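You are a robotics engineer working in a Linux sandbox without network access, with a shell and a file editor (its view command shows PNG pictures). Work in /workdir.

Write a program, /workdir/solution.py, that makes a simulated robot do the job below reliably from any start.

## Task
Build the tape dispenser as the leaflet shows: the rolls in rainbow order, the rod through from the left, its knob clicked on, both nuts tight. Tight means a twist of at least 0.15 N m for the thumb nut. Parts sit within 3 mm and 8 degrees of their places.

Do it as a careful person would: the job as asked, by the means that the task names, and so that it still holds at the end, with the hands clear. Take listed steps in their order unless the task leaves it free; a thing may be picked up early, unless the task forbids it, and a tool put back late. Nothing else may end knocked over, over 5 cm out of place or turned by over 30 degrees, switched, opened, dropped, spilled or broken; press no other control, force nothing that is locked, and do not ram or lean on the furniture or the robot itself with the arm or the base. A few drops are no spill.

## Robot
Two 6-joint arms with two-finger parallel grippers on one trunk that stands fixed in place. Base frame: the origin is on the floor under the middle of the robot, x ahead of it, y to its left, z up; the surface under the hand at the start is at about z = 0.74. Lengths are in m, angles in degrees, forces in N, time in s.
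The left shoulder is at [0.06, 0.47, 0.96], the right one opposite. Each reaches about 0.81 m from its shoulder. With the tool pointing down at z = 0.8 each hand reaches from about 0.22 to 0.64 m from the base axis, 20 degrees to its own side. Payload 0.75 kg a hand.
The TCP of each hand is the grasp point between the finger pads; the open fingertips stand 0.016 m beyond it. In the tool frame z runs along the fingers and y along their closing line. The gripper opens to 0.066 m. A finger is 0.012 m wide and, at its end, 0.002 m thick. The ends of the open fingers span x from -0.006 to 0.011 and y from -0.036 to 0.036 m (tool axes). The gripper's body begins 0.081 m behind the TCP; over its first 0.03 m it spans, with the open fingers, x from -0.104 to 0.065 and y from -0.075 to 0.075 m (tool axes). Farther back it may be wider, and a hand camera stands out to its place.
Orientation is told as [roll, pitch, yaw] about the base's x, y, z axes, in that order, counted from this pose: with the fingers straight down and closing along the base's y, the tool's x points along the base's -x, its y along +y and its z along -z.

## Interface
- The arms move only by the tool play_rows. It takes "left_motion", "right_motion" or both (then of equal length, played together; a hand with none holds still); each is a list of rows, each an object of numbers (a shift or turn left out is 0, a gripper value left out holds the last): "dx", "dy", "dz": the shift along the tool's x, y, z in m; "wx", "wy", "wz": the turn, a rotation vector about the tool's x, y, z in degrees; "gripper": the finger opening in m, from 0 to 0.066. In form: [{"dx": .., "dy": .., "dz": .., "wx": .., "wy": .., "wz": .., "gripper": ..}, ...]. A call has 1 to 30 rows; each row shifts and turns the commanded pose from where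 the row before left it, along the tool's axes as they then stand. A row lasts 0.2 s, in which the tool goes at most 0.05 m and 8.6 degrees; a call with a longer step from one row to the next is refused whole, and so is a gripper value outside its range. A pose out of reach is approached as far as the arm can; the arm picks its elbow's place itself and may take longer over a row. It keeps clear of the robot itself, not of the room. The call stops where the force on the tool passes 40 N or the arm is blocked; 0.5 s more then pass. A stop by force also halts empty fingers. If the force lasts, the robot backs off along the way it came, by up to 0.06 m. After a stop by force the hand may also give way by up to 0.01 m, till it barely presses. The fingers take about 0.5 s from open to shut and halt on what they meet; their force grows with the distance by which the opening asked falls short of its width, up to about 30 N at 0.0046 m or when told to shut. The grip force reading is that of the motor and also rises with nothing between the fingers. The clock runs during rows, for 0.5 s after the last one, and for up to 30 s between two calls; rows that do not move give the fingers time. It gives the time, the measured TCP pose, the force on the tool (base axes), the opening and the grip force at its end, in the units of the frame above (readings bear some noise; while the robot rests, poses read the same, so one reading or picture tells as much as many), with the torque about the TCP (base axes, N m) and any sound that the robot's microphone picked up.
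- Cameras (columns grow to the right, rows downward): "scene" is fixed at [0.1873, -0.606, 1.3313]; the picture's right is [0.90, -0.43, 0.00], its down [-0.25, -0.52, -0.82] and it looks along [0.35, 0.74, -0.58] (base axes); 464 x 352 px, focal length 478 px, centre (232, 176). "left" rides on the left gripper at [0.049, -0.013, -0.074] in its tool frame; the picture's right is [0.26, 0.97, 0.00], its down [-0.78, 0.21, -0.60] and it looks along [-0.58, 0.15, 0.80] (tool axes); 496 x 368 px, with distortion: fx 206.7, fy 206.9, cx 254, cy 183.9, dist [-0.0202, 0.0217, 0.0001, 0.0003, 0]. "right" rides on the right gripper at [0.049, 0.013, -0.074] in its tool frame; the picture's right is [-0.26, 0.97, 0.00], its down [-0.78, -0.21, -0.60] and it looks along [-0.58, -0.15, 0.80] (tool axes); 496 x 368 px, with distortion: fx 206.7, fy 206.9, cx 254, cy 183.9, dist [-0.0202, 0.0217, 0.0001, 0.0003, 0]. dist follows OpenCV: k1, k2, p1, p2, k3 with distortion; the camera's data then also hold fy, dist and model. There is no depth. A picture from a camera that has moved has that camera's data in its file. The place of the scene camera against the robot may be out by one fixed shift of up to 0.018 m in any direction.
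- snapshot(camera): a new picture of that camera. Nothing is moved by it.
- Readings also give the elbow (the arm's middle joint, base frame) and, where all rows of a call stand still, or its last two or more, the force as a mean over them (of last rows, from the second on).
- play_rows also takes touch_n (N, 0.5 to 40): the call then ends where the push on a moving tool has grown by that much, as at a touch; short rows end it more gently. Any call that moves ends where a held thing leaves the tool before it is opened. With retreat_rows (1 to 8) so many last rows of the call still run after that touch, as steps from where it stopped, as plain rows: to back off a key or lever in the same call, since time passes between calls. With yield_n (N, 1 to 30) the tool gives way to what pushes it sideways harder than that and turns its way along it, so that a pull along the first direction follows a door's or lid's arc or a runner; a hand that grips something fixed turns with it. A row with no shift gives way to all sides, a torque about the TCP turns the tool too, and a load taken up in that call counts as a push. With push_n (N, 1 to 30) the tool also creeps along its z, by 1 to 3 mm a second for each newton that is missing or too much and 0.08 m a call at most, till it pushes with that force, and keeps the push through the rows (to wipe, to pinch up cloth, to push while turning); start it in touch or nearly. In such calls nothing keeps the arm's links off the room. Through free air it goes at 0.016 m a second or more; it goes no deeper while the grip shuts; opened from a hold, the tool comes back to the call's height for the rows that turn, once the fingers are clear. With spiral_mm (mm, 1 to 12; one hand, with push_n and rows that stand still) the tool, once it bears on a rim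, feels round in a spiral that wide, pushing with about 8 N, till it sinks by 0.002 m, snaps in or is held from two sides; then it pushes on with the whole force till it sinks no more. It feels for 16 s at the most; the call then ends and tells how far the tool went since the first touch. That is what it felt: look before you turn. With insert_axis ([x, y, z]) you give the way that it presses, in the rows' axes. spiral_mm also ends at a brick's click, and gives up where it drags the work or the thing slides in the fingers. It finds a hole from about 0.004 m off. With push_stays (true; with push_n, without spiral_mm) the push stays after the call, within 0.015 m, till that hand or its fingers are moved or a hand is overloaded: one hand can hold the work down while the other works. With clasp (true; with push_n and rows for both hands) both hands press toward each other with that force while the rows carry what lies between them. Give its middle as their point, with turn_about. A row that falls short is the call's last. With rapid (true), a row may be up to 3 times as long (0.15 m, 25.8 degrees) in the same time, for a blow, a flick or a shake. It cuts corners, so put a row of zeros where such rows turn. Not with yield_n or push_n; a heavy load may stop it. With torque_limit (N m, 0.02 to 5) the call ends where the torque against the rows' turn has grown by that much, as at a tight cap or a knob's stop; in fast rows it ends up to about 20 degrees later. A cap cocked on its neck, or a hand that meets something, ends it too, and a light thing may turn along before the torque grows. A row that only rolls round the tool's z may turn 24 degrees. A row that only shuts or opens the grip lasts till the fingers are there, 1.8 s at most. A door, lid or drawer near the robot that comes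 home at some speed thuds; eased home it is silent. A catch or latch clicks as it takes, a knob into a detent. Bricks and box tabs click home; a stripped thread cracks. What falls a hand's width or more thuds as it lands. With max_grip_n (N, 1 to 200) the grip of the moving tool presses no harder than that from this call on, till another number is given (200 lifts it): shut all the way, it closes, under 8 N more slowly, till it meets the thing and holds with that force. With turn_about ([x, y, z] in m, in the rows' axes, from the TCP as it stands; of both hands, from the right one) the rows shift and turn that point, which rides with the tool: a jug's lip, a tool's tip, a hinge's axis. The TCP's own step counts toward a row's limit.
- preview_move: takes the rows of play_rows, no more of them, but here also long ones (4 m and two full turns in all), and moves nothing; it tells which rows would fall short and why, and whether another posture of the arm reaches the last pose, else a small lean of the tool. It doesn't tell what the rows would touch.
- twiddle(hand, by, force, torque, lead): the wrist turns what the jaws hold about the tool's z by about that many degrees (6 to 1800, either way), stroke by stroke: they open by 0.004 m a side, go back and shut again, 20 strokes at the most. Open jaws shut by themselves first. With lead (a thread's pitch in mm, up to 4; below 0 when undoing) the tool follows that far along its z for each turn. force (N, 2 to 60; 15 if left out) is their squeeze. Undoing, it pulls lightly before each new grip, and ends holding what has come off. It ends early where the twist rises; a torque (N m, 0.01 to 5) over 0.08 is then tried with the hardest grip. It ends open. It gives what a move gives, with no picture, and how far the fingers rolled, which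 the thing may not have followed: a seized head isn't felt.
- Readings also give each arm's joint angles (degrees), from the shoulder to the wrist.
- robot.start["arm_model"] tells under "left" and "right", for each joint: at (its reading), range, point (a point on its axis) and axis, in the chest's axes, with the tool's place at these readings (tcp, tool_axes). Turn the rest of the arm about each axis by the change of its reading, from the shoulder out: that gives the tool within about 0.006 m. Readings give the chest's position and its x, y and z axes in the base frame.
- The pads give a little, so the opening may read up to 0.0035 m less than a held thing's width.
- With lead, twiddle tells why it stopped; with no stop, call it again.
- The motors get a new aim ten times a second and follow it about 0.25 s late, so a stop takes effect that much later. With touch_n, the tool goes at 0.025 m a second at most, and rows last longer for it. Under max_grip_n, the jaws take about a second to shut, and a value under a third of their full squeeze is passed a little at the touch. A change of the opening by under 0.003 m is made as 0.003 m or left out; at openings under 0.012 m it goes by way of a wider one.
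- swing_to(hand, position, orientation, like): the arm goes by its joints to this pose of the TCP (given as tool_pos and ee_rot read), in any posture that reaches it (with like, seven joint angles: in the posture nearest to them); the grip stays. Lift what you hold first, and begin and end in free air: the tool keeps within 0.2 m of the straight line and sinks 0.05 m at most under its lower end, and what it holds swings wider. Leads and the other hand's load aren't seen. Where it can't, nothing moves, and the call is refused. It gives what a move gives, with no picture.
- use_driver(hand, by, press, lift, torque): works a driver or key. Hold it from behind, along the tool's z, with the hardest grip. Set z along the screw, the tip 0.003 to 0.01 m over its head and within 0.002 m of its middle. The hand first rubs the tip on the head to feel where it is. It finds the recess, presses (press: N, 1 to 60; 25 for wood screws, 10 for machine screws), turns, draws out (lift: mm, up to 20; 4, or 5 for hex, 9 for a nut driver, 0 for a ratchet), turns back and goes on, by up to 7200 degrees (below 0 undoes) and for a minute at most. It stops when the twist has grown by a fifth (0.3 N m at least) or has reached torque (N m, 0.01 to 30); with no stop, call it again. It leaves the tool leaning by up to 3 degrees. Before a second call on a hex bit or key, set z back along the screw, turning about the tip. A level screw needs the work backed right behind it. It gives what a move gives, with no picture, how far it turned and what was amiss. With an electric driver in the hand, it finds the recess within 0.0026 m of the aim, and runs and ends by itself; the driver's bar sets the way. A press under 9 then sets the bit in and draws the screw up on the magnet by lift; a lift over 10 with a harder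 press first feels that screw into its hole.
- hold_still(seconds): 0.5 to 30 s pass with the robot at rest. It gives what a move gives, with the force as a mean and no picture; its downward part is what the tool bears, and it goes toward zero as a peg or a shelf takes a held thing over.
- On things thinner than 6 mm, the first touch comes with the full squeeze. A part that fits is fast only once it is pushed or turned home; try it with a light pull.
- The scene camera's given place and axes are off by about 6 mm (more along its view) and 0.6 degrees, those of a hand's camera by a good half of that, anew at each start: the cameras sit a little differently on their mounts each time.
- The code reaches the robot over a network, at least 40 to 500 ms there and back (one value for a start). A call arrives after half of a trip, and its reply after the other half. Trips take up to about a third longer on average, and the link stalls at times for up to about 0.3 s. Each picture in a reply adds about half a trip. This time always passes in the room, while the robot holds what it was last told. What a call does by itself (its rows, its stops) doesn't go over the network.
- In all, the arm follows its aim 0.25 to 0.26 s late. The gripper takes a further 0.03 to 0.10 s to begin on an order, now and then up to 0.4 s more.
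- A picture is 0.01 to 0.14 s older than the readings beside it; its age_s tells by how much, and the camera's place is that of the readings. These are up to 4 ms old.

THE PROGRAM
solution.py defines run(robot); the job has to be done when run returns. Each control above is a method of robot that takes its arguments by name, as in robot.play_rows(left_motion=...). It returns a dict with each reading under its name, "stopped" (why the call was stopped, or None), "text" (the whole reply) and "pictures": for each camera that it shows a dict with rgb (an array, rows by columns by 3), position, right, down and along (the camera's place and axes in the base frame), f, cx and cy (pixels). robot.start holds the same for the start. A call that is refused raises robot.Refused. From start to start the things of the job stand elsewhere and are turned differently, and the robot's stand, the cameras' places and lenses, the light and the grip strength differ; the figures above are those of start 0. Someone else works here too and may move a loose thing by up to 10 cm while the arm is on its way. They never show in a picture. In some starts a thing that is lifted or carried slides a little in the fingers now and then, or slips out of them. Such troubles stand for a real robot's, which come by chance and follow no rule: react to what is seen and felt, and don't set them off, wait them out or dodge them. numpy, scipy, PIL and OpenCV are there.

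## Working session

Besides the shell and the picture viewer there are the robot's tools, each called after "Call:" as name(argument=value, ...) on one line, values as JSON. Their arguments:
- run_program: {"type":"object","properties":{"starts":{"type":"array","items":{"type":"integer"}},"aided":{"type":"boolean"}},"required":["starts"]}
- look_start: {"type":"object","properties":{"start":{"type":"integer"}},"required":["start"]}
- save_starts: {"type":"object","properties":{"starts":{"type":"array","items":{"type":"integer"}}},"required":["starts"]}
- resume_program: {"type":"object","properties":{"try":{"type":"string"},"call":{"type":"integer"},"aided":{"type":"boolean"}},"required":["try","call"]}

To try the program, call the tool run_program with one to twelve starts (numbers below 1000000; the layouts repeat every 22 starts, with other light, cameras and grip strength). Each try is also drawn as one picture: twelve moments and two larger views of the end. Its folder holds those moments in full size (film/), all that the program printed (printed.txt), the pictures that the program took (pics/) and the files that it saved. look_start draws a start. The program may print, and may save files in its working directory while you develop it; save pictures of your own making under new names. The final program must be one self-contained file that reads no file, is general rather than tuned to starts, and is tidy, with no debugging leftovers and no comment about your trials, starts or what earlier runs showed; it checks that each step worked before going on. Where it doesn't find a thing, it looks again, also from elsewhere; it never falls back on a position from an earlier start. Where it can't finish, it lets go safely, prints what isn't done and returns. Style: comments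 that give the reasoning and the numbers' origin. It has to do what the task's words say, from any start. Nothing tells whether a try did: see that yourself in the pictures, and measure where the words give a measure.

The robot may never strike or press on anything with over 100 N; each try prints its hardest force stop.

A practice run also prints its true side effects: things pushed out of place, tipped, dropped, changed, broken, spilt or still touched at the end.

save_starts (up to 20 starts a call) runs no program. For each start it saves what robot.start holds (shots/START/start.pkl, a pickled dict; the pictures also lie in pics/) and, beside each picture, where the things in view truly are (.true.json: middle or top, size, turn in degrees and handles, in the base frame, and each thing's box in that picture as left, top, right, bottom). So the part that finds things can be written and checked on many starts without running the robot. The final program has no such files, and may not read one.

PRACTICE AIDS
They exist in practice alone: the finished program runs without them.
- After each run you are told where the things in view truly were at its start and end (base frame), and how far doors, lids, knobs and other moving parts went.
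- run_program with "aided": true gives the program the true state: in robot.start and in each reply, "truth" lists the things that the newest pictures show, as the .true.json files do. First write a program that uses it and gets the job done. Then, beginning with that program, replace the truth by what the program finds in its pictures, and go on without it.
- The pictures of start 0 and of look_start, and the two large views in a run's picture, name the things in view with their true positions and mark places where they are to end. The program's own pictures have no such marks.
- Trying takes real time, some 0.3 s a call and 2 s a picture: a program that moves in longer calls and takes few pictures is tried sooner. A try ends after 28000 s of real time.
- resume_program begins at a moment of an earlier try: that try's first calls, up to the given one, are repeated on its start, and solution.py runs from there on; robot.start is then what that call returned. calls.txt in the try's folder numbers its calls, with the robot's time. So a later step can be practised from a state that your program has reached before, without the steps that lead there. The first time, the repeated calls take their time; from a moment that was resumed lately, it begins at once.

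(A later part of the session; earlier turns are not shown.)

```bash
cd /workdir && cat src/40_plan.py src/47_station.py
```

```text
# ---------------------------------------------------------------------------- planning

# The joints' ranges, less a margin. A straighter elbow reads its own friction as a force stop,
# and near a straight wrist the two rolling joints would have to race.
LOWEST = np.array([-60, -70, 38, -150, 10, -168])
HIGHEST = np.array([120, 67.5, 165, 150, 121, 168])
STEEPEST = 58.0  # the hand's body meets the table if the tool leans farther
PLAY = 9 * MM    # the jaws open this much wider than what they are to take
DETOUR = 5.0     # the cost of putting a thing down on the way to take it anew


def gaps(solids, obstacles, enough):
    """Least distance, up to enough, from each of a stack of placings of some solids to the obstacles."""
    least = np.full(len(solids[0][1]), enough)
    others = [(hull, inv(pose), carry(pose, hull.centre[None])[0]) for shape, pose in obstacles for hull in shape.hulls]
    for shape, poses in solids:
        for hull in shape.hulls:
            centres = carry(poses, hull.centre[None])
            apart = norm(centres - np.reshape([each[2] for each in others], (-1, 3))) - [each[0].radius for each in others]
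            for k in np.flatnonzero(apart.min(0) < hull.radius + enough):
                other, back, _ = others[k]
                near = np.flatnonzero((apart[:, k] < hull.radius + least) & (least > 0))
                near = near[other.parted(hull, back @ poses[near]) < least[near]]
                near = near[hull.parted(other, inv(back @ poses[near])) < least[near]]
                if len(near):
                    least[near] = np.minimum(least[near], other.gap(hull, back @ poses[near]))
    return least


def tilt_of(tools):
    return np.degrees(np.arccos(np.clip(-tools[..., 2, 2], -1, 1)))


def stretch_cost(shoulder, elbow):
    cost = (np.maximum(72 - elbow, 0) / 20) ** 2 + (np.maximum(50 - elbow, 0) / 5) ** 2
    return np.where((elbow < LOWEST[2]) | (shoulder > HIGHEST[1]), UNABLE, cost)


def posture_cost(joints):
    wrist = (np.maximum(30 - joints[..., 4], 0) / 15) ** 2 + (joints[..., 3] / 110) ** 2 + (joints[..., 5] / 250) ** 2
    outside = ((joints < LOWEST) | (joints > HIGHEST)).any(-1)
    return stretch_cost(joints[..., 1], joints[..., 2]) + wrist + UNABLE * outside


def lean_cost(tools):
    # Jaws that do not close level press the thing on its support, and the lower finger soon meets that.
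    return (tilt_of(tools) / 55) ** 2 + (tools[..., 2, 1] / 0.45) ** 2


def holds(kind, pose):
    """All tool poses from above that hold a thing lying so, with the number of each one's grasp and a cost for leaning."""
    tools = combine(pose, SYMMETRY[kind], GRASPS[kind].poses)
    rows = np.flatnonzero((tilt_of(tools) < STEEPEST) & (np.abs(tools[:, 2, 1]) < 0.6))
    return tools[rows], rows % len(GRASPS[kind].poses), lean_cost(tools[rows])


def released(kind, seat):
    """Where a thing is let go: plates slide the last bit, which leaves the fingers room beside the rolls."""
    return mm(z=4 if kind in PLATES else 0.5) @ seat.pose


def least_by(numbers, costs, count):
    """The least cost (last axis) for each number below count."""
    return np.stack([costs[..., numbers == k].min(-1, initial=UNABLE) for k in range(count)], -1)


class Planner:
    """Chooses grasps, ways and places to look from. It moves nothing."""

    def __init__(self, world):
        self.world = world
        self.arms = world.arms

    def other(self, arm):
        return self.arms[arm is self.arms[0]]

    def standing(self, but=()):
        """Solids of the things that no hand holds, but for some and what rides on them."""
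        return [(thing.shape, thing.pose) for thing in self.world.things
                if not {thing, thing.parent} & {*but, *self.arms}]

    def room(self, arm, joints, width, but=(), rival=(), loaded=False):
        """The room around a hand for each row of joints, in mm as they count for a finger, up to 10.

        The hand's body swings farther and is known less well, so it needs more. The robot itself
        keeps its arms apart, so the rival's solids need the most.
        """
        solids, obstacles = arm.solids(joints, width), self.standing(but) + [(BEAM, EYE)]
        fine = solids[:2] + [(thing.shape, solids[2][1] @ thing.local)
                             for thing in self.world.things if loaded and thing.parent is arm]
        rooms = [gaps(fine, obstacles, 10 * MM), gaps(solids[2:], obstacles, 25 * MM) / 2.5]
        if rival:
            rooms.append((gaps(fine + solids[2:], rival, 45 * MM) - 15 * MM) / 3)
        for group, floor, share in ((fine, TABLE - 6 * MM, 1), (solids[2:], TABLE, 0.4)):
            points = np.hstack([carry(poses, hull.points[::3]) for shape, poses in group for hull in shape.hulls])
            rooms.append((points[..., 2].min(1) - floor) * share)
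            # The clutter's heights are upper bounds, so reaching into them is costly but not ruled out.
            above = (points[..., 2] - self.world.clutter.height(points)).min(1)
            rooms.append(np.interp(above, (-0.04, 0, 0.012), (1.2 * MM, 4 * MM, 10 * MM)))
        return np.min(rooms, 0) / MM

    def price(self, arm, tools, widths, costs=0.0, **around):
        """The cost of putting the tool in each pose with its fingers so wide."""
        joints = arm.joints_for(tools)
        costs = costs + posture_cost(joints)
        able = np.flatnonzero(costs < UNABLE)
        if len(able):
            room = self.room(arm, joints[able], np.broadcast_to(widths, costs.shape)[able], **around)
            costs[able] += np.where(room < 0.3, UNABLE, (np.maximum(6 - room, 0) / 2.2) ** 2)
        return costs

    def handling(self, arm, thing, pose, play, wanted=None, rival=()):
        """For each grasp: the cost of the best tool pose on a thing lying so, and that pose. play is the opening to spare."""
        grasps = GRASPS[thing.kind]
        tools, numbers, costs = holds(thing.kind, pose)
        if wanted is not None:
            costs[~wanted[numbers]] = UNABLE
        costs = self.price(arm, tools, grasps.widths[numbers] + play, costs, but=[thing], rival=rival)
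        best = np.tile(EYE, (len(grasps.poses), 1, 1))
        for row in np.argsort(-costs):
            best[numbers[row]] = tools[row]
        return least_by(numbers, costs, len(grasps.poses)), best

    def rough(self, arm, kind, local, carriers):
        """The same from reach alone, for a thing that rides on each of a stack of level carriers."""
        tools, numbers, costs = holds(kind, local)
        wrists = carry(inv(arm.root) @ carriers, tools[:, :3, 3] - HAND * tools[:, :3, 2])
        costs = costs + stretch_cost(*arm.reach(wrists)[1:])
        # How far the low parts of the hand reach back toward the beam depends on the carrier's heading alone.
        hand = np.hstack([carry(tools, np.vstack([hull.corners for hull in arm.palm.hulls])),
                          carry(tools, mm(0, (-40, 40), -45)[:, :3, 3])])
        headings, which = np.unique(carriers[:, 0, :3], axis=0, return_inverse=True)
        back = np.where(hand[..., 2:] + carriers[0, 2, 3] < BEAM_Z * MM, hand @ headings.T, np.inf).min(1).T[which]
        costs = costs + UNABLE * (carriers[:, :1, 3] + back < (BEAM_X + 10) * MM)
        return least_by(numbers, costs, len(GRASPS[kind].poses))

    def takes(self, thing):
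        """For each arm, the cost and the tool pose of each grasp. After mishaps, chance brings other grasps to the fore."""
        takes = {arm: self.handling(arm, thing, thing.pose, PLAY) for arm in self.arms}
        return {arm: (costs + self.world.random.uniform(0, 2 * max(thing.mishaps - 1, 0), len(costs)), tools)
                for arm, (costs, tools) in takes.items()}

    def puts(self, thing, seat):
        """For each arm that may fill a seat on the base, the cost of doing so with each grasp."""
        puts = {}
        for arm in self.arms:
            puts[arm] = self.handling(arm, thing, released(thing.kind, seat), PLAY / 3)[0] + GRASPS[thing.kind].costs
            if thing.kind == "rod":
                puts[arm] += self.handling(arm, thing, seat.pose @ mm(RUN_UP["rod"]), 0)[0]
            if thing.kind == "knob":  # the other hand has to back the rod
                rod = self.world.all("rod")[0]
                puts[arm] += (self.handling(self.other(arm), rod, rod.pose, PLAY)[0] + GRASPS["rod"].costs).min()
        return puts

    def pairing(self, things, seats):
        """Which of some like parts goes to which seat next.

        The hardest pair comes first, while there are still free seats in which to hand it over.
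        """
        takes, puts = [self.takes(thing) for thing in things], [self.puts(things[0], seat) for seat in seats]
        costs = np.array([[min(min((take[arm][0] + put[arm]).min() for arm in put),
                               2 * DETOUR + min(take[arm][0].min() for arm in put) + min(each.min() for each in put.values()))
                           for put in puts] for take in takes])
        row, column = max(zip(*linear_sum_assignment(costs)), key=lambda pair: costs[pair] * (costs[pair] < UNABLE))
        return things[row], seats[column]

    def transfer(self, thing, seat):
        """The next carry of a thing toward its seat.

        Returns the whole cost, the arm, the tool's pose on the thing, its width there, and where to put it.
        """
        grasps, takes, puts = GRASPS[thing.kind], self.takes(thing), self.puts(thing, seat)

        def cheapest(onward, place):
            arm = min(onward, key=lambda arm: (takes[arm][0] + onward[arm]).min())
            costs = takes[arm][0] + onward[arm]
            return costs.min(), arm, takes[arm][1][costs.argmin()], grasps.widths[costs.argmin()], place

        best = cheapest(puts, seat)
        if best[0] < min(take[0].min() for take in takes.values()) + min(put.min() for put in puts.values()) + DETOUR + 1:
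            return best
        places, guesses = self.stopovers(thing), []
        for place in places:
            there = {arm: self.rough(arm, thing.kind, place.pose, EYE[None])[0] for arm in self.arms}
            guesses.append(min((takes[arm][0] + there[arm]).min() for arm in takes)
                           + min((there[arm] + puts[arm]).min() for arm in puts) + DETOUR)
        for k in np.argsort(guesses)[:12]:
            if guesses[k] < min(best[0] - 1, UNABLE):
                pose = places[k].pose
                later = min((self.handling(arm, thing, pose, PLAY, puts[arm] < UNABLE)[0] + puts[arm]).min() for arm in puts)
                first = {arm: self.handling(arm, thing, pose, PLAY / 3, takes[arm][0] < UNABLE)[0] + later + DETOUR
                         for arm in takes}
                best = min(best, cheapest(first, places[k]), key=lambda option: option[0])
        return best

    def setting(self, thing, places):
        """The cheapest of some places for a thing as it is held: the cost, the place, and the turn of its symmetry."""
        arm, turns = thing.parent, combine(SYMMETRY[thing.kind])
        tools = combine([released(thing.kind, place) for place in places], inv(thing.local @ turns))
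        costs = self.price(arm, tools, arm.width + PLAY / 3, lean_cost(tools), but=[thing])
        return costs.min(), places[costs.argmin() // len(turns)], turns[costs.argmin() % len(turns)]

    def stopovers(self, thing):
        """Where a thing can wait for another grasp: plates and rolls in free seats, all but plates on the mat."""
        seats = free_seats(self.world, thing.kind) if thing.kind in PLATES + ["roll"] else []
        if thing.kind in PLATES:
            return seats
        rests = RESTS[thing.kind][:1 if thing.kind == "roll" else None]
        poses = self.free_spots(thing, rests, np.arange(0, 360, 360 if thing.kind == "roll" else 20))
        return seats + [Seat(None, pose) for pose in self.world.random.permutation(poses)[:400]]

    def free_spots(self, thing, rests, yaws, margin=0.025):
        """Poses for a thing on the bare mat, with a margin to everything else."""
        x, y = np.mgrid[0.24:0.62:0.03, -0.3:0.3:0.03].reshape(2, -1)
        poses = combine(shift(np.c_[x, y, 0 * x + TABLE]), turn(Z, yaws), rests)
        outline = np.vstack([hull.points[::4] for hull in thing.shape.hulls[:2]])
        poses = poses[self.world.clutter.distance(carry(poses, outline)).min(1) > margin]
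        return poses[gaps([(thing.shape, poses)], self.standing([thing]), margin) >= margin] if len(poses) else poses

    def route(self, arm, goal):
        """Joints along a way to the goal that keeps clear of everything, as low as it can be; or None."""
        rival = self.other(arm).solids(self.other(arm).joints, self.other(arm).width)
        ends, best = np.array([arm.joints, arm.joints_for(goal)]), (np.inf, None)
        for height in (0, 0.09, 0.13, 0.18, 0.24, 0.32):
            over = np.array([arm.pose, goal])
            over[:, 2, 3] = np.maximum(over[:, 2, 3], TABLE + height)
            turning = np.clip(arm.joints_for(over), np.minimum(LOWEST, ends), np.maximum(HIGHEST, ends))
            stops = [ends[0], *turning, ends[1]]
            path = np.vstack([np.linspace(a, b, int(np.abs((b - a) / (1, 1, 1, 3, 3, 5)).max()) + 2)
                              for a, b in zip(stops, stops[1:])])
            room = self.room(arm, path, arm.width, rival=rival, loaded=True)
            places = arm.pose_at(path)[:, :3, 3]
            # Near a tight start or goal the way may be as tight as they are.
            need = np.min([room[end] - 1 + norm(places - places[end]) / MM / 8 for end in (0, -1)], 0)
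            lack = (np.minimum(need, 9.5) - room).max()
            if lack <= 0:
                return path
            if lack < best[0] and room.min() > min(room[0], room[-1], 4) - 1:
                best = lack, path
        return best[1]

    def viewpoints(self, arm, targets, rival, distance=0.15, unlike=()):
        """Tool poses, best first, from which a hand's camera sees the target points.

        They keep clear of the rival's solids, and differ in direction from the given sight lines.
        """
        centre = targets.mean(0)
        ahead = np.degrees(np.arctan2(*(centre - arm.shoulder)[1::-1]))
        tools = combine(shift(centre), turn(Z, ahead + np.array([-35, 0, 35])), turn(Y, (0, -25, -50)), TOOL_DOWN,
                        turn(Z, np.arange(0, 360, 30)))
        # This sight line passes just beyond the open fingertips, where they hide nothing.
        sight = arm.mount[:3, :3] @ unit(Z - 0.25 * Y)
        reaches = distance * np.array([1, 1.3, 1.8])
        tools = combine(tools, shift(-arm.mount[:3, 3] - np.outer(reaches, sight)))
        joints, eyes = arm.joints_for(tools), (tools @ arm.mount)[:, :3, 3]
        costs = 3 * np.log(norm(eyes - centre) / distance) + np.abs(joints - arm.joints).sum(1) / 400
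        for line in unlike:
            costs += 3 * np.maximum(unit(centre - eyes) @ line, 0) ** 4
        near = [thing for thing in self.world.things if norm(thing.pose[:3, 3] - centre) < 12 * MM]
        for target in targets:
            hidden = np.zeros(len(tools), bool)
            for shape, pose in [*rival, *self.standing(near), (BEAM, EYE)]:
                for hull in shape.hulls:
                    hidden |= hull.blocks(carry(inv(pose), target[None])[0], carry(inv(pose), eyes), -1 * MM)
            costs += hidden * 6 / len(targets)
        first = np.argsort(costs + posture_cost(joints))[:120]
        costs = self.price(arm, tools[first], WIDE, costs[first], rival=rival)
        order = np.argsort(costs)
        return tools[first[order[costs[order] < 12]]]
# ---------------------------------------------------------------------------- where to build

class Station:
    """Chooses where the base is to stand, and the way to slide it there.

    The rod needs 0.2 m of free run before one end and the knob a hand at the other, so the base
    can seldom stay as it lies. Its poses are a grid of 10 mm and 10 degrees through the present one.
    """

    STEP = np.array([0.01, 0.01, 10])

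    def __init__(self, planner):
        self.planner, self.world, self.arms = planner, planner.world, planner.arms
        self.base = self.world.all("base")[0]
        pose = self.base.pose
        here = np.r_[pose[:2, 3], np.degrees(np.arctan2(pose[1, 0], pose[0, 0]))]
        low, high = (np.rint((np.r_[corner, here[2]] - here) / self.STEP).astype(int) for corner in ((0.24, -0.3), (0.54, 0.16)))
        low, high = np.minimum(low, (0, 0, -24)), np.maximum(high, (0, 0, 24))
        self.numbers = np.arange(np.prod(high - low + 1), dtype=np.int32).reshape(high - low + 1)
        self.places = here + (np.indices(self.numbers.shape).reshape(3, -1).T + low) * self.STEP
        self.start = self.numbers[tuple(-low)]
        others = Clutter(tops_of([thing for thing in self.world.things if self.base not in (thing, thing.parent)]))
        outline = np.unique(self.base.shape.hulls[0].points * (1, 1, 0), axis=0)
        self.room, self.margin = np.zeros((2, len(self.places)))
        for part in np.array_split(self.numbers.ravel(), 40):
            points = carry(self.poses(self.places[part]), outline)
            self.room[part], self.margin[part] = (each.distance(points).min(1) / MM for each in (others, self.world.clutter))
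            self.room[part] = np.minimum(self.room[part], points[..., 0].min(1) / MM - BEAM_X + 15)

    @staticmethod
    def poses(places):
        return shift(np.insert(places[:, :2], 2, TABLE, 1)) @ turn(Z, places[:, 2])

    def ways(self):
        """The cost of sliding the base to each pose, and the pose that comes before it on the way."""
        toll = 1 + (np.maximum(22 - self.room, 0) / 5) ** 2 + (np.maximum(12 - self.margin, 0) / 4) ** 2
        toll[self.room < min(self.room[self.start], 7)] = UNABLE
        for part in np.array_split(np.flatnonzero(toll < UNABLE), 8):
            toll[part] += np.min([self.planner.rough(arm, "base", EYE, self.poses(self.places[part])).min(1) for arm in self.arms], 0)
        links = []
        for step in list(itertools.product((-1, 0, 1), repeat=3))[:13]:
            a, b = (self.numbers[tuple(slice(k * side > 0, -1 if k * side < 0 else None) for k in step)].ravel() for side in (1, -1))
            free = toll[a] + toll[b] < UNABLE
            links.append(((toll[a] + toll[b])[free] / 2 * norm(np.array(step) * (1, 1, 1.5)), a[free], b[free]))
        costs, a, b = (np.concatenate(each) for each in zip(*links))
        return csgraph.dijkstra(csr_matrix((costs, (a, b)), (len(toll),) * 2), False, self.start, True)

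    @cached_property
    def takes(self):
        """The cost of each grasp on each part as it lies now."""
        return {(arm, thing): np.minimum(self.planner.handling(arm, thing, thing.pose, PLAY)[0], 30)
                for arm in self.arms for thing in self.world.things if thing.kind not in CARRIERS}

    def effort(self, bases):
        """A rough cost of all the work with the base in each of these poses."""
        world, planner, takes = self.world, self.planner, self.takes

        def puts(kind, local):
            return {arm: planner.rough(arm, kind, local, bases) + GRASPS[kind].costs for arm in self.arms}

        def fitting(thing, put, detour=DETOUR + 2):
            take = min(takes[arm, thing].min() for arm in self.arms)
            return np.min([np.minimum((takes[arm, thing] + put[arm]).min(1), take + detour + put[arm].min(1)) for arm in put], 0)

        def handover(put):
            return sum(each.min(-1) for each in put.values())

        total = sum(fitting(roll, puts("roll", SEATS["roll", "base"][roll.number])) for roll in world.all("roll"))
        total += sum(fitting(bar, puts("bar", SEATS["bar", "base"][0])) for bar in world.all("bar"))
        for kind in PLATES:
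            plates = sorted(world.all(kind), key=lambda plate: plate.pose[1, 3])
            slots = [puts(kind, local) for local in SEATS[kind, "base"]]
            shared = min((sum(takes[arm, plate].min() for arm in self.arms) for plate in plates), default=UNABLE)
            detour = DETOUR + np.minimum(shared, np.min([handover(slot) for slot in slots], 0))
            total += np.min([sum(fitting(*pair, detour) for pair in zip(plates[::way], slots)) for way in (1, -1)], 0)
        # The rod and the knob are pressed together between the two hands.
        home, out = (puts("rod", SEATS["rod", "base"][0] @ mm(x)) for x in (0, RUN_UP["rod"]))
        knob = puts("knob", SEATS["knob", "base"][0])
        total += np.min([fitting(world.all("rod")[0], {first: 2 * home[first] + out[first]})
                         + fitting(world.all("knob")[0], {second: 2 * knob[second]})
                         for first, second in itertools.permutations(self.arms)], 0)
        for wrists in np.swapaxes(carry(bases, SEATS["nut", "base"][:, :3, 3] + (HAND + FINGERTIP * MM) * Z), 0, 1):
            total += 3 * np.min([stretch_cost(*arm.reach(carry(inv(arm.root), wrists))[1:]) for arm in self.arms], 0)
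        # The rod passes over the racks, which are empty by then.
        heights = np.maximum(tops_of(world.all("rest", "bar", "knob")), world.clutter.heights)
        run = carry(bases, mm(np.r_[-310:-100:15, 100:150:15], AXIS_Y)[:, :3, 3])
        return total + (np.maximum(40 - Clutter(heights * (heights > 18)).distance(run).min(1) / MM, 0) / 5) ** 2

    def best_way(self, goal=None):
        """Poses along the way to the best place, or to the given one."""
        costs, before = self.ways()
        able = np.flatnonzero(np.isfinite(costs))
        if goal is None:
            able = able[(self.room[able] > 10) & (self.margin[able] > 4)]
            able = np.r_[self.start, self.world.random.permutation(able)[:6000]]
            effort = np.concatenate([self.effort(self.poses(self.places[part])) for part in np.array_split(able, len(able) // 800 + 1)])
            scores = effort + costs[able] / 50 + (np.maximum(25 - self.room[able], 0) / 8) ** 2 + DETOUR * (able != self.start)
            trace("station", self.places[able[scores.argmin()]], "effort", effort[scores.argmin()], "way", costs[able[scores.argmin()]])
        else:
            poses = self.poses(self.places[able])
            scores = norm(poses[:, :3, 3] - goal[:3, 3]) / MM + angle_between(poses, goal) + costs[able] / 1000
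        way = [able[scores.argmin()]]
        while way[0] != self.start:
            way.insert(0, before[way[0]])
        return self.poses(gaussian_filter1d(np.repeat(self.places[[way[0], *way, way[-1]]], 3, 0), 3, 0, mode="nearest"))
```

```bash
cd /workdir && cat src/45_find.py src/50_motion.py
```

```text
# ---------------------------------------------------------------------------- finding things

# The air over the table, in cells of 4 mm at some heights (mm).
CELL = 4 * MM
GRID = np.moveaxis(np.mgrid[0.16:0.84:CELL, -0.52:0.52:CELL], 0, -1)
LEVELS = np.array([2, 6, 10, 15, 21, 28, 36, 46, 58, 72, 86, 100])
LEVEL_OF = np.abs(np.arange(101)[:, None] - LEVELS).argmin(1)
HUES = np.exp(1j * np.radians([0, 27, 55, 130, 215, 275]))  # of the rainbow's colours


def cell_of(points):
    cells = np.clip((points[..., :2] - GRID[0, 0]) / CELL + 0.5, 0, np.subtract(GRID.shape[:2], 1)).astype(np.int32)
    return cells[..., 0], cells[..., 1]


def disc(radius):
    return cv2.getStructuringElement(cv2.MORPH_ELLIPSE, (2 * radius + 1,) * 2)


def middle(tints):
    return complex(np.median(np.real(tints)), np.median(np.imag(tints)))


def tops_of(things):
    """The height (mm) of these things over each cell."""
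    tops = np.zeros(GRID.shape[:2], np.float32)
    for thing in things:
        for hull in [] if isinstance(thing.parent, Arm) else thing.shape.hulls:
            corners = carry(thing.pose, hull.corners)
            outline = cv2.convexHull(np.stack(cell_of(corners)[::-1], -1))
            tops = np.maximum(tops, cv2.fillConvexPoly(0 * tops, outline, (corners[:, 2].max() - TABLE) / MM))
    return tops


def mismatch(shape, poses, pictures, samples, cap):
    """For each pose: how far its edges lie from like edges in the pictures, as a share of the cap (pixels)."""
    rows = np.unique(np.linspace(0, len(shape.edges) - 1, samples).astype(int))
    # A pose that is hardly seen must not win, so each starts with a few poor samples.
    total, count = np.full(len(poses), 0.3 * len(rows)), np.full(len(poses), 0.4 * len(rows))
    for picture in pictures:
        between = inv(picture.pose) @ poses
        shown = np.flatnonzero(picture.inside(picture.pixels(between[:, :3, 3]), -10))
        for near in np.array_split(shown, len(shown) // 1500 + 1):
            turned = np.swapaxes(between[near, :3, :3], 1, 2)
            places, tangents, seen = shape.facing(-dot(turned, between[near, None, :3, 3]), rows)
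            places, tangents = carry(between[near], places), tangents @ turned
            along = tangents[..., :2] * places[..., 2:] - places[..., :2] * tangents[..., 2:]
            bins = np.rint(np.arctan2(along[..., 0], -along[..., 1]) / np.pi * EDGE_BINS).astype(int) % EDGE_BINS
            distance = picture.edge_distance[(bins, *picture.index(picture.pixels(places)))]
            seen &= distance < 255
            total[near] += (np.minimum(distance / (4 * cap), 1) * seen).sum(1)
            count[near] += seen.sum(1)
    return total / count


def apart(kind, poses, pose):
    """How far (m) each of the poses leaves a thing's corners from where one pose has them, its symmetry aside."""
    corners = np.vstack([hull.corners for hull in SHAPES[kind].hulls])
    return KDTree(carry(pose, corners)).query(carry(poses, corners[::3]))[0].max(-1)


def convincing(thing):
    """The share of edge samples that a true pose finds at least; a wrong one finds about half by chance.

    A rack is found before its load, which hides many of its edges.
    """
    return 0.52 if thing.kind in CARRIERS[1:] else 0.7


class Clutter:
    """How high the things that are not part of the kit stand, at the most."""

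    def __init__(self, heights):
        self.heights = heights.astype(np.float32)
        self.distances = cv2.distanceTransform((heights == 0).astype(np.uint8), cv2.DIST_L2, 3) * CELL

    def height(self, points):
        heights = self.heights[cell_of(points)]
        return np.where(heights > 0, TABLE + heights * MM, 0)

    def distance(self, points):
        return self.distances[cell_of(points)]


class Search:
    """Finds things anywhere in a set of pictures that were taken while nothing moved."""

    def __init__(self, world, pictures):
        self.world, self.pictures = world, pictures
        self.seen = self.full = None

    def mat_tint(self, arm):
        """The commonest colour that a camera sees on the middle of the table."""
        if arm not in self.world.mat:
            spots = np.insert(GRID[30:110:4, 65:195:4].reshape(-1, 2), 2, TABLE, 1)
            tints = np.concatenate([np.where(picture.hidden, np.nan, picture.tints())[picture.index(picture.project(spots))]
                                    for picture in self.pictures if picture.arm is arm])
            tints = tints[~np.isnan(tints)]
            self.world.mat[arm] = max(tints[::len(tints) // 200 + 1], key=lambda tint: (np.abs(tints - tint) < 0.09).sum())
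        return self.world.mat[arm]

    def background(self, picture):
        """Mask of the bare mat, and of the bare wood of the base and the racks."""
        tints, bright = picture.tints(), picture.rgb.mean(2)
        relative = tints / self.mat_tint(picture.arm)
        mask = (np.abs(relative.real - 1.12) < 0.58) & (np.abs(relative.imag) < 0.22)
        parts = picture.cover([(thing.shape, thing.pose_in(picture)) for thing in self.world.things if thing.kind not in CARRIERS], 1)
        for carrier in self.world.all(*CARRIERS):
            bare = picture.cover([(carrier.shape, carrier.pose)], 0) & ~parts & ~picture.hidden
            if bare.any():
                mask |= bare & (np.abs(tints - middle(tints[bare])) < 0.16) & (bright > 0.55 * np.median(bright[bare]))
        return mask

    def carve(self):
        """A cell is empty if the background shows through it; full is the belief, from 0 to 1, that it is not."""
        seen, empty = np.zeros((2, len(LEVELS), *GRID.shape[:2]), np.float32)
        for picture in self.pictures:
            told = ~picture.hidden & (picture.rgb[..., 2] < 250)
            background = self.background(picture) & told
            for k, level in enumerate(LEVELS):
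                index = picture.index(picture.project(np.insert(GRID, 2, TABLE + level * MM, 2)))
                seen[k] += told[index]
                empty[k] += background[index]
        self.seen = seen[0] >= 2
        self.full = np.clip(1 - 2.5 * empty / (seen + 0.1), 0, 1)
        self.full[:2] = self.full[:3].max(0)  # the sides of metal parts mirror the mat

    def clutter(self):
        """What fills cells and is no known thing."""
        heights = np.r_[0, LEVELS + 4][np.cumprod(self.full > 0.6, 0).sum(0)].astype(np.float32)
        heights[(cv2.dilate(tops_of(self.world.things), disc(2)) > 0) | (heights < 8)] = 0
        # Specks are dropped; gaps are closed where a spot of the mat's colour has carved into something.
        return Clutter(cv2.morphologyEx(cv2.morphologyEx(heights, cv2.MORPH_OPEN, disc(3)), cv2.MORPH_CLOSE, disc(4)))

    def guesses(self, kind, turns, count, piled, near):
        """The likeliest poses for a thing that lies, turned in one of the given ways, on the table or piled on known things."""
        tops = tops_of(self.world.things)
        unknown = self.full * (LEVELS[:, None, None] > cv2.dilate(tops, disc(1)))
        # Leaflets and other mats are wider than any thing of the kit; only near a lost thing are they searched.
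        allowed = cv2.morphologyEx(unknown[0], cv2.MORPH_OPEN, disc(19 if kind in CARRIERS else 9)) < 0.5
        if near is not None:
            allowed = (allowed | piled) & (norm(GRID - near[:2]) < 0.14)
        wanted = self.seen & allowed & (cv2.morphologyEx(unknown[:8 if piled else 2].max(0), cv2.MORPH_CLOSE, disc(5)) > 0.3)
        stride = 2 if kind in LONG else 1
        cells = np.argwhere(wanted[::stride, ::stride]) * stride
        tops, unknown = np.pad(cv2.erode(tops, disc(1)) * piled, 40), np.pad(unknown * allowed, ((0,), (40,), (40,)))
        strides, shape = np.array([tops.shape[1], 1]), SHAPES[kind]
        some = self.world.random.permutation(len(shape.inset(0)))[:40]
        places, layers, best = ((cells + 40) @ strides)[:, None], np.array([shape.inset(by)[some] for by in (0, 3, -8)]), []
        for turned in turns:
            points = carry(turned, layers)
            under, inside, outside = places + (np.rint(points[..., :2] / CELL).astype(int) @ strides)[:, None]
            rise = (tops.take(under) - points[0, :, 2] / MM).max(1)
            levels = tops.size * LEVEL_OF.take((rise[:, None] + points[1:, None, :, 2] / MM).astype(int), mode="clip")
            score = (2 * unknown.take(inside + levels[0]) - unknown.take(outside + levels[1])).mean(1)
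            keep = np.argsort(-score)[:10 * count // len(turns)]
            best.append((score[keep], shift(np.c_[GRID[tuple(cells[keep].T)], TABLE + rise[keep] * MM]) @ turned))
        scores, poses = (np.concatenate(each) for each in zip(*best))
        # No single spot may take up all guesses: each further one there counts a little less.
        spots = np.rint(poses[:, :2, 3] / 0.03) @ (100, 1)
        order = np.lexsort((-scores, spots))
        scores[order] -= 5 * (np.arange(len(order)) - np.searchsorted(spots[order], spots[order])) / count
        return poses[np.argsort(-scores)[:count]]

    def refine(self, kind, poses, doubt, others):
        """The few poses, unlike each other and inside none of the others, that fit best after a random walk downhill."""
        shape = SHAPES[kind]

        def fittest(poses, costs, count):
            poses, chosen = poses[np.argsort(costs)[:30 * count]], []
            for other in others:
                cores = carry(inv(other.pose) @ poses, shape.inset(6)[::3])
                poses = poses[np.min([hull.distance(cores).min(1) for hull in other.shape.hulls], 0) > -1 * MM]
            while len(poses) and len(chosen) < count:
                chosen.append(poses[0])
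                poses = poses[apart(kind, poses, poses[0]) > 7 * MM]
            return np.reshape(chosen, (-1, 4, 4))

        poses = fittest(poses, mismatch(shape, poses, self.pictures, 30, 7), 12)
        for size in np.geomspace(0.9, 0.2, 8):
            steps = self.world.random.normal(size=(len(poses), 24, 6)) @ doubt.T * size
            steps[:, 0] = 0
            tried = poses[:, None] @ screw(steps)
            costs = mismatch(shape, tried.reshape(-1, 4, 4), self.pictures, 80, 2 + 3 * size).reshape(-1, 24)
            poses, costs = tried[np.arange(len(poses)), costs.argmin(1)], costs.min(1)
        return fittest(poses, costs, 3)

    def views_of(self, pose, count):
        """The pictures that show a place largest."""
        spots = carry(pose, np.outer((-0.02, 0, 0.02), X))
        return sorted(self.pictures, key=lambda picture: norm(picture.pose[:3, 3] - spots[1])
                      + picture.hidden[picture.index(picture.project(spots))].mean())[:count]

    def accept(self, thing, poses, doubt, parent=None, better=0.0, samples=None):
        """Take the pose whose edges the pictures bear out best, if they do so well enough."""
        world, saved, best = self.world, self.world.save(), (max(better, convincing(thing)), None)
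        for pose in poses:
            pictures = self.views_of(pose, 20 if thing.kind in CARRIERS else 8)
            world.set(thing, pose, doubt, parent)
            share, count = world.adjust(pictures, [thing])[thing]
            trace_try(thing, pose, share, count)
            if count >= (samples or len(thing.shape.edges)) and share > best[0]:
                best = share, world.save()
            world.restore(saved, pictures)
        world.restore(best[1] or saved, self.pictures)
        return best[1] is not None

    def find(self, thing, near=None):
        """Look in the free seats first, then for the thing lying plainly, then for it leaning on something."""
        world, kind = self.world, thing.kind
        seats = free_seats(world, kind)
        if seats:
            costs = mismatch(thing.shape, np.array([seat.pose for seat in seats]), self.pictures, 200, 4)
            if any(self.accept(thing, [seats[k].pose], ANYHOW / 2, seats[k].carrier) for k in np.argsort(costs)[:2]):
                return True
        doubt = ON_TABLE if kind in CARRIERS else ANYHOW
        return any(self.accept(thing, self.refine(kind, self.guesses(kind, *way, near), doubt, world.things), doubt)
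                   for way in ((turns_of(kind), 1000, False), (turns_of(kind, world.random), 12000, True)))

    def track(self, thing):
        """Follow a thing that may have moved a little. False if it is not there, None if it is out of sight."""
        world, saved, pose, doubt = self.world, self.world.save(), thing.pose, play_of(thing)
        world.loosen(thing, doubt)
        share, count = world.adjust(self.views_of(pose, 10), [thing], 6)[thing]
        trace_track(self, thing, pose, share, count)
        if count >= 12 and share < convincing(thing) + 0.1:
            poses = self.refine(thing.kind, pose @ screw(world.random.normal(size=(1500, 6)) @ doubt.T * 4), doubt, [])
            if self.accept(thing, poses, doubt, thing.parent, share + 0.04, 0.7 * count):
                trace_track(self, thing, pose, 9, 0)
                return True
        if count < 12 or share < convincing(thing) - 0.1:
            world.restore(saved, self.pictures)
            return None if count < 12 else False
        return True

    def take_stock(self):
        """Check each known thing and search for the others: the carriers first, as their bare wood shows up the parts."""
        world, arms_before = self.world, self.world.covariance[:36, :36].copy()
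        for group in (world.kit[:len(CARRIERS)], world.kit[len(CARRIERS):]):
            for thing in group:
                if thing in world.things and thing.parent not in world.arms and self.track(thing) is False:
                    world.forget(thing)
            self.carve()
            for near in (False, True):
                for thing in group:
                    if thing not in world.things and not (near and thing.local is EYE):
                        self.find(thing, thing.pose[:3, 3] if near else None)
        # The search has used each picture many times over, so the estimate is made once more from its old doubts.
        for thing in world.things:
            world.set(thing, thing.pose, play_of(thing), thing.parent)
        world.covariance = block_diag(arms_before, *(world.covariance[thing.columns, thing.columns] for thing in world.kit))
        world.adjust(self.pictures, world.things, 3)
        world.clutter = self.clutter()
        rolls = world.all("roll")
        hues = np.array([HUES[roll.number] if roll.parent in world.arms else self.hue_of(roll) for roll in rolls])
        for k, number in zip(*linear_sum_assignment(np.abs(hues[:, None] - HUES) ** 2)):
            rolls[k].number, rolls[k].name = number, RAINBOW[number] + " roll"

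    def hue_of(self, roll):
        """The hue of a roll's tape, as a complex number of size 1."""
        normals = turn(X, SPINS)[:, :3, 2] @ roll.pose[:3, :3].T
        spots, tints = roll.pose[:3, 3] + 21 * MM * normals, []
        for picture in self.views_of(roll.pose, 10):
            index = picture.index(picture.project(spots))
            facing = (dot(normals, unit(picture.pose[:3, 3] - spots)) > 0.3) & (normals[:, 2] > normals[:, 2].max() - 0.4)
            tints.extend(picture.tints()[index][facing & ~picture.hidden[index]])
        return np.exp(1j * np.angle(middle(tints))) if tints else 0


def turns_of(kind, random=None):
    """A thing's plain ways to lie, at every yaw; with a random source, leaning ones."""
    turns = combine(turn(Z, np.arange(0, 360, 4 if kind in LONG else 10)), RESTS[kind])
    turns[:, :3, 3] = 0
    if random and kind not in CARRIERS:
        leans = random.normal(size=(700, 6)) * spread(0, (8, 8, 2) if kind in LONG else (25, 25, 5))
        return screw(leans) @ turns[random.integers(len(turns), size=len(leans))]
    chosen = []
    while len(turns):
        chosen.append(turns[0])
        turns = turns[angle_between(turns[:, None], combine(turns[0], SYMMETRY[kind])).min(1) > 1]
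    return np.array(chosen)
# ---------------------------------------------------------------------------- motion

# A joint that is made to move at all stops about this far from where it should.
SCATTER = np.array([0.04, 0.2, 0.12, 0.07, 0.08, 0.1])
BLOCKED = 18.0  # N upward; friction alone reads half of this
EMPTY = 0.3 * MM  # shut jaws read less than this
STIFFNESS = np.array([2.2, 3.0, 3.5, 1.7, 1.7, 0.5])  # N m for each degree that a command leads its joint
LONGEST_ROW = spread(48, 8.4)[[0, 3]]


class Rig:
    """Moves the arms to where they are really meant to be, in spite of their friction and sag."""

    def __init__(self, robot):
        self.robot = robot
        self.world = World(robot.start)
        self.arms = self.world.arms

    def call(self, name, **arguments):
        reply = getattr(self.robot, name)(**arguments)
        for arm in self.arms:
            arm.update(reply)
        return reply

    def swing(self, arm, joints):
        """Go by the robot's own planner. Rows count from the commanded pose, which is known from here on."""
        command = arm.forward(joints + arm.lag(joints)[0])
        turned = Rotation.from_matrix((command @ TOOL_DOWN)[:3, :3]).as_euler("xyz", degrees=True)
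        with suppress(self.robot.Refused):
            reply = self.call("swing_to", hand=arm.name, position=command[:3, 3].tolist(), orientation=turned.tolist(),
                              like=np.insert(joints, 2, 0).tolist())
            arm.command, arm.in_step = command, not reply["stopped"]

    def snapshot(self, arm):
        picture = Picture(self.robot.snapshot(camera=arm.name)["pictures"][arm.name], arm, self.arms)
        trace_picture(self, picture)
        return picture

    def play(self, commands, width=None, **options):
        """Send joint commands, one a row, to one arm or both."""
        count = max(len(joints) for joints in commands.values())
        poses = np.stack([np.r_[[arm.command], arm.forward(joints[np.minimum(np.arange(count), len(joints) - 1)])]
                          for arm, joints in commands.items()], 1)
        steps = []
        for moves in inv(poses[:-1]) @ poses[1:]:
            parts = int(max((norm(twist_of(move).reshape(2, 3)) / LONGEST_ROW).max() for move in moves)) + 1
            stops = np.stack([blend(EYE, move, np.linspace(0, 1, parts + 1)) for move in moves], 1)
            steps.extend(inv(stops[:-1]) @ stops[1:])
        for first in range(0, len(steps), 30):
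            motions = {}
            for k, arm in enumerate(commands):
                rows = motions[arm.name + "_motion"] = []
                for step in steps[first:first + 30]:
                    numbers = (twist_of(step[k]) / spread(1000, 1)).round(8).tolist()
                    rows.append(dict(zip(("dx", "dy", "dz", "wx", "wy", "wz"), numbers)))
                    arm.command = arm.command @ step[k]
                if width is not None:
                    rows[0]["gripper"] = float(width)
            reply = self.call("play_rows", **motions, **options)
            if reply["stopped"] or "out of reach" in reply["text"]:
                for arm in commands:
                    arm.command, arm.in_step = arm.forward(arm.joints + arm.lag(arm.joints)[0]), False
                break
        for arm in self.arms:
            thing = self.world.load(arm)
            if thing and arm.width < EMPTY:
                self.world.forget(thing)
                raise Trouble(f"the {thing.name} has left the fingers")
        return reply

    def lead(self, arm, path):
        """Commands that make the joints follow a path: each is pulled ahead the way it has to go."""
        sag, friction = arm.lag(arm.joints)
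        pull = np.clip((arm.inverse(arm.command) - arm.joints - sag) / friction, -0.5, 0.5)
        commands, passed = [], arm.joints
        for joints in path:
            going = np.abs(joints - passed) > 0.015
            pull = np.where(going, np.sign(joints - passed), pull)
            passed = np.where(going, joints, passed)
            sag, friction = arm.lag(joints)
            commands.append(joints + sag + pull * friction)
        return np.array(commands)

    def follow(self, arm, path, free=False, **options):
        """Follow joints that are a row apart. What a move through free air falls short trims the sag."""
        before = arm.joints
        reply = self.play({arm: self.lead(arm, path)}, **options)
        if free and arm.in_step:
            arm.trim = arm.trim + 0.12 * np.clip(path[-1] - arm.joints, -0.4, 0.4) * (np.abs(path[-1] - before) > 0.5)
        return reply

    def pace(self, arm, path, speed):
        """Joints a row apart along a dense path, at up to this speed (mm a second) and easing out."""
        poses = arm.forward(path)
        lengths = np.maximum(norm(np.diff(poses[:, :3, 3], axis=0)) / MM, 4.5 * angle_between(poses[:-1], poses[1:]))
        lengths = np.r_[0, np.cumsum(lengths + 1e-6)]
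        shares = np.linspace(0, 1, int(1.25 * lengths[-1] / (0.2 * speed)) + 3)[1:]
        marks = lengths[-1] * np.r_[0.6 * shares + 0.4 * np.sin(shares * np.pi / 2) ** 2, 1]
        return np.stack([np.interp(marks, lengths, joint) for joint in path.T], -1)

    def go(self, arm, path, speed, **options):
        return self.follow(arm, self.pace(arm, path, speed), **options)

    def glide(self, arm, stops, speed, **options):
        """Go straight to a tool pose, or from each of a stack of them to the next."""
        stops = [arm.pose, *np.reshape(stops, (-1, 4, 4))]
        poses = np.vstack([blend(a, b, np.linspace(0, 1, 30)) for a, b in zip(stops, stops[1:])])
        return self.go(arm, arm.joints_for(poses), speed, **options)

    def press(self, forces, poses=None):
        """Let hands bear on what they hold with these forces; they are to stay where they are, or in the given poses."""
        commands = {}
        for arm, force in forces.items():
            joints = arm.joints_for(poses[arm]) if poses else arm.joints
            sag, friction = arm.lag(joints)
            lead = arm.levers(joints, TIPS) @ force / STIFFNESS
            commands[arm] = np.linspace(arm.inverse(arm.command), joints + sag + lead + np.clip(lead, -friction, friction), 5)[1:]
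        return self.play(commands)

    def grip(self, arm, width, **options):
        return self.call("play_rows", **{arm.name + "_motion": [{"gripper": float(width)}]}, **options)

    def settle(self, arm, goal, frame, limits, rounds=4):
        """Bring a frame that rides on the tool within limits (a twist in its axes) of where the goal puts it.

        Each joint that is moved adds its scatter, so only those are moved that pay their way.
        """
        choices = np.array(list(itertools.product((0, 1), repeat=6)))[1:]
        for _ in range(rounds):
            back = inv(arm.pose @ frame)
            miss = twist_of(back @ goal @ frame) / limits
            if np.abs(miss).max() < 1:
                return True
            if arm.force[2] > BLOCKED:
                break
            slopes = np.array([twist_of(back @ pose @ frame) for pose in arm.pose_at(arm.joints + 0.01 * np.eye(6))])
            slopes = slopes.T / 0.01 / limits[:, None] * choices[:, None]
            steps = np.linalg.pinv(slopes) @ miss
            expected = norm(dot(slopes, steps[:, None]) - miss) ** 2 + ((slopes * SCATTER) ** 2).sum((1, 2))
            self.follow(arm, arm.joints + np.outer((0.5, 1, 1), steps[expected.argmin()]))
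        return False
```

```bash
cd /workdir && cat src/55_handle.py
```

```text
# ---------------------------------------------------------------------------- looking, taking and putting

PARK = np.array([5.0, -25, 120, 0, 80, 0])
# Where the left hand looks from, 0.18 m up; the right one mirrors it. Each is x, y, the lean away
# from the shoulder, the lean sideways and the roll. The varied wrist postures tell the joints' errors apart.
SURVEY = [(0.55, 0.1, 20, 0, -135), (0.4, 0.1, 40, 0, -135), (0.3, 0.1, -15, 0, -45), (0.3, 0.3, 20, -25, -45),
          (0.4, 0.3, -15, -25, 0), (0.5, 0.3, -15, 25, 90), (0.5, 0.4, 0, 0, 90), (0.55, 0.0, 40, 0, 135),
          (0.55, 0.2, 20, 25, 135), (0.4, 0.2, 40, 25, 135)]


def above(tool):
    """A tool pose raised till the fingertips clear everything of the kit."""
    return mm(z=max(35, 78 - ((tool @ TIPS)[2, 3] - TABLE) / MM)) @ tool


class Worker(Rig):
    """What is done alike for all parts."""

    def __init__(self, robot):
        super().__init__(robot)
        self.planner = Planner(self.world)
        self.surveys = 0

    def travel(self, arm, goal, ask=True):
        """Go round everything to a tool pose; the other arm is asked to make way if it is free."""
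        rival = self.planner.other(arm)
        for attempt in range(8):
            path = self.planner.route(arm, goal)
            crowded = self.planner.room(arm, arm.joints_for(goal[None]), arm.width, self.world.things,
                                        rival.solids(rival.joints, rival.width)) < 1
            if (path is None or crowded) and ask and not self.world.load(rival):
                self.park(rival, ask=False)
                path = self.planner.route(arm, goal)
            if path is None:
                raise Trouble(f"the {arm.name} hand finds no clear way")
            if not self.go(arm, path, 50 if attempt else 100 if self.world.load(arm) else 150, free=True)["stopped"]:
                if not arm.in_step:
                    self.swing(arm, path[-1])
                return
            if arm.joints[2] > 48:  # only a stretched arm mistakes its friction for a collision
                break
        raise Trouble(f"the {arm.name} arm is stopped on its way")

    def park(self, arm, ask=True):
        if np.abs(arm.joints - PARK).max() > 4:
            self.travel(arm, arm.pose_at(PARK), ask)

    def survey(self):
        """Look over the whole table with both hands, each time from a little elsewhere, and take stock."""
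        left, pictures = self.arms[0], []
        for arm in self.arms:
            if not self.surveys:
                self.swing(arm, PARK)
            self.park(arm)
        for arm in self.arms:
            load = self.world.load(arm)
            if load and load.kind in LONG:
                continue
            if not load:
                self.grip(arm, WIDE)
            for x, y, lean, side, roll in SURVEY:
                bearing = np.degrees(np.arctan2(y - left.shoulder[1], x - left.shoulder[0]))
                tool = (shift((x, y - 0.015 * (self.surveys % 3), TABLE + 0.18)) @ turn(Z, bearing) @ turn(Y, -lean)
                        @ turn(X, side) @ TOOL_DOWN @ turn(Z, roll * (1 - 0.3 * (self.surveys % 2))))
                self.go(arm, np.linspace(arm.joints, left.inverse(tool), 60), 170, free=True)
                pictures.append(self.snapshot(arm))
            self.go(arm, np.linspace(arm.joints, PARK, 60), 170, free=True)
        if not self.world.things:
            self.world.tie(pictures)
        Search(self.world, pictures).take_stock()
        self.surveys += 1

    def look(self, arms, *things):
        """Measure where some things are, with the cameras as they stand."""
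        things, pictures = [thing for thing in things if thing], [self.snapshot(arm) for arm in arms]
        for thing in things:
            if Search(self.world, pictures).track(thing) is False:
                raise Trouble(f"the {thing.name} is not seen where it was expected")
        trace_look(self, pictures, things)

    def watch(self, arm, targets, tools=()):
        """Bring the other hand to where it sees the target points, clear of this one here and in the given poses.

        Returns the hands whose cameras can be used.
        """
        observer = self.planner.other(arm)
        if self.world.load(observer):
            return [arm]
        rival = [solid for joints in (arm.joints, *map(arm.joints_for, tools)) for solid in arm.solids(joints, arm.width)]
        own = unit(targets.mean(0) - (arm.pose @ arm.mount)[:3, 3])
        for view in self.planner.viewpoints(observer, targets, rival, unlike=[own])[:5]:
            path = self.planner.route(observer, view)
            if path is not None and not self.go(observer, path, 150, free=True)["stopped"]:
                return self.arms
        self.park(observer, ask=False)
        return [arm]

    def take(self, arm, thing, tool, width):
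        """Close a hand on a thing, with a look from just above it first."""
        grasp = inv(thing.pose) @ tool
        self.travel(arm, above(tool))
        for _ in range(3):
            self.look([arm], thing.parent, thing)
            tools, planned = combine(thing.pose, SYMMETRY[thing.kind], grasp), tool
            tool = tools[angle_between(tools, tool).argmin()]
            if norm(tool[:3, 3] - planned[:3, 3]) < 6 * MM:
                break
            self.glide(arm, above(tool), 60)
        self.descend(arm, thing, tool, width)
        self.close(arm, thing, tool, width)

    def descend(self, arm, thing, tool, width):
        """Bring the jaws round a thing; they are lined up just before they pass its top."""
        top = carry(thing.pose, thing.shape.hulls[0].corners)[:, 2].max()
        gate = mm(z=np.clip((top - (tool @ TIPS)[2, 3]) / MM + 8, 8, 20)) @ tool
        self.glide(arm, gate, 60, width=width + PLAY)
        self.settle(arm, gate, TIPS, spread((2, 1.5, 3), 2))
        self.glide(arm, tool, 30)
        self.settle(arm, tool, TIPS, spread((1.2, 0.8, 1.2), 1.2))

    def close(self, arm, thing, tool, width):
        # The jaws draw the thing to their middle and square it up; along them it stays as it lay.
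        miss = twist_of(inv(arm.pose @ TIPS) @ tool @ TIPS)
        self.grip(arm, 0, max_grip_n=12 if thing.kind == "roll" and width > 30 * MM else 200)  # more makes a roll oval
        trace("   grip", thing.name, f1(miss / spread(1, 1)), "width %.1f of %.0f" % (arm.width / MM, width / MM))
        if not max(width - 5 * MM, EMPTY) < arm.width < width + 3 * MM:
            self.let_go(arm, width + PLAY)
            raise Trouble(f"the jaws did not close on the {thing.name} as they should")
        local = TIPS @ screw(miss * (1, 0, 1, 0, 1, 0)) @ inv(tool @ TIPS) @ thing.pose
        self.world.set(thing, arm.pose @ local, ANYHOW / 50, arm)

    def let_go(self, arm, width):
        """Open just enough to be free, rise, and only then open wide."""
        self.grip(arm, width)
        self.glide(arm, above(arm.pose), 50)
        self.grip(arm, WIDE)

    def release(self, thing, seat, eyes):
        """Let go of a thing in its seat, and see where it has come to rest."""
        arm = thing.parent
        self.world.set(thing, seat.pose, ANYHOW / 50, seat.carrier)
        self.let_go(arm, arm.width + 6 * MM)
        neighbours = [other for other in self.world.all("roll") if 0 < norm(other.pose[:3, 3] - thing.pose[:3, 3]) < 30 * MM]
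        self.look(eyes, seat.carrier, thing, *neighbours)
        trace("   rests", thing.name, f1(tw(inv(seat.pose) @ thing.pose)))

    def present(self, thing, seat, offset, spots):
        """Carry a thing to an offset from its seat, and see both there from two sides. Returns the hands that see."""
        arm = thing.parent
        cost, _, turned = self.planner.setting(thing, [seat])
        if cost >= UNABLE:
            raise Trouble(f"the {thing.name} cannot be put in place as it is held")
        self.world.set(thing, thing.pose @ turned, ANYHOW / 50, arm)
        self.travel(arm, seat.pose @ offset @ inv(thing.local))
        eyes = self.watch(arm, carry(seat.pose, np.array(spots) * MM), blend(arm.pose, seat.pose @ inv(thing.local), (0.5, 1)))
        self.look(eyes, seat.carrier, thing)
        return eyes

    def move(self, thing, stops, speed=40.0):
        self.glide(thing.parent, stops @ inv(thing.local), speed)

    def line_up(self, thing, pose, point, limits):
        self.settle(thing.parent, pose @ inv(thing.local), thing.local @ point, limits)

    def feed(self, thing, seat, before, way, point, limits, eyes, yields=False, tries=12):
        """Bring a point of a held thing from a pose before an opening a way (mm) into it; both count from the seat.

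        A move scatters by about as much as the parts have play, and the forces are lost in the arm's
        friction. So it tries gently, tells from the way gone whether it is in, and else backs off and
        tries again. yields says that the carrier or the grip may give instead, which only a look shows.
        """
        ahead, aim = unit(way), EYE

        def gone():
            return (inv(seat.pose) @ thing.pose @ point - before @ point)[:3, 3] / MM

        for attempt in range(tries):
            # A short run-up has the joints' friction acting the way it will in the push.
            self.move(thing, seat.pose @ shift(np.outer((-5 * MM, 0)[attempt == 0:], ahead)) @ aim @ before)
            if attempt % 3 == 0:
                self.look(eyes, seat.carrier, thing)
            if norm(gone()) > 9:
                break
            self.line_up(thing, seat.pose @ aim @ before, point, limits)
            trace("   feed", attempt, "aim", f1(aim[:3, 3] / MM), "start", f1(gone()))
            self.move(thing, shift(seat.pose[:3, :3] @ (way - gone() @ ahead * ahead) * MM) @ thing.pose, 12)
            if yields:
                self.look(eyes, seat.carrier, thing)
            trace("      gone", f1(gone()), f1(thing.parent.force))
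            if (way - gone()) @ ahead < 3.3:
                return True
            # The pictures may be out by as much as the play, too, so later tries spread round the aim.
            aim = shift(np.cross(ahead, np.cross(self.world.random.normal(size=3) * limits[:3], ahead)) * min(attempt / 3, 1.5))
        return False
```

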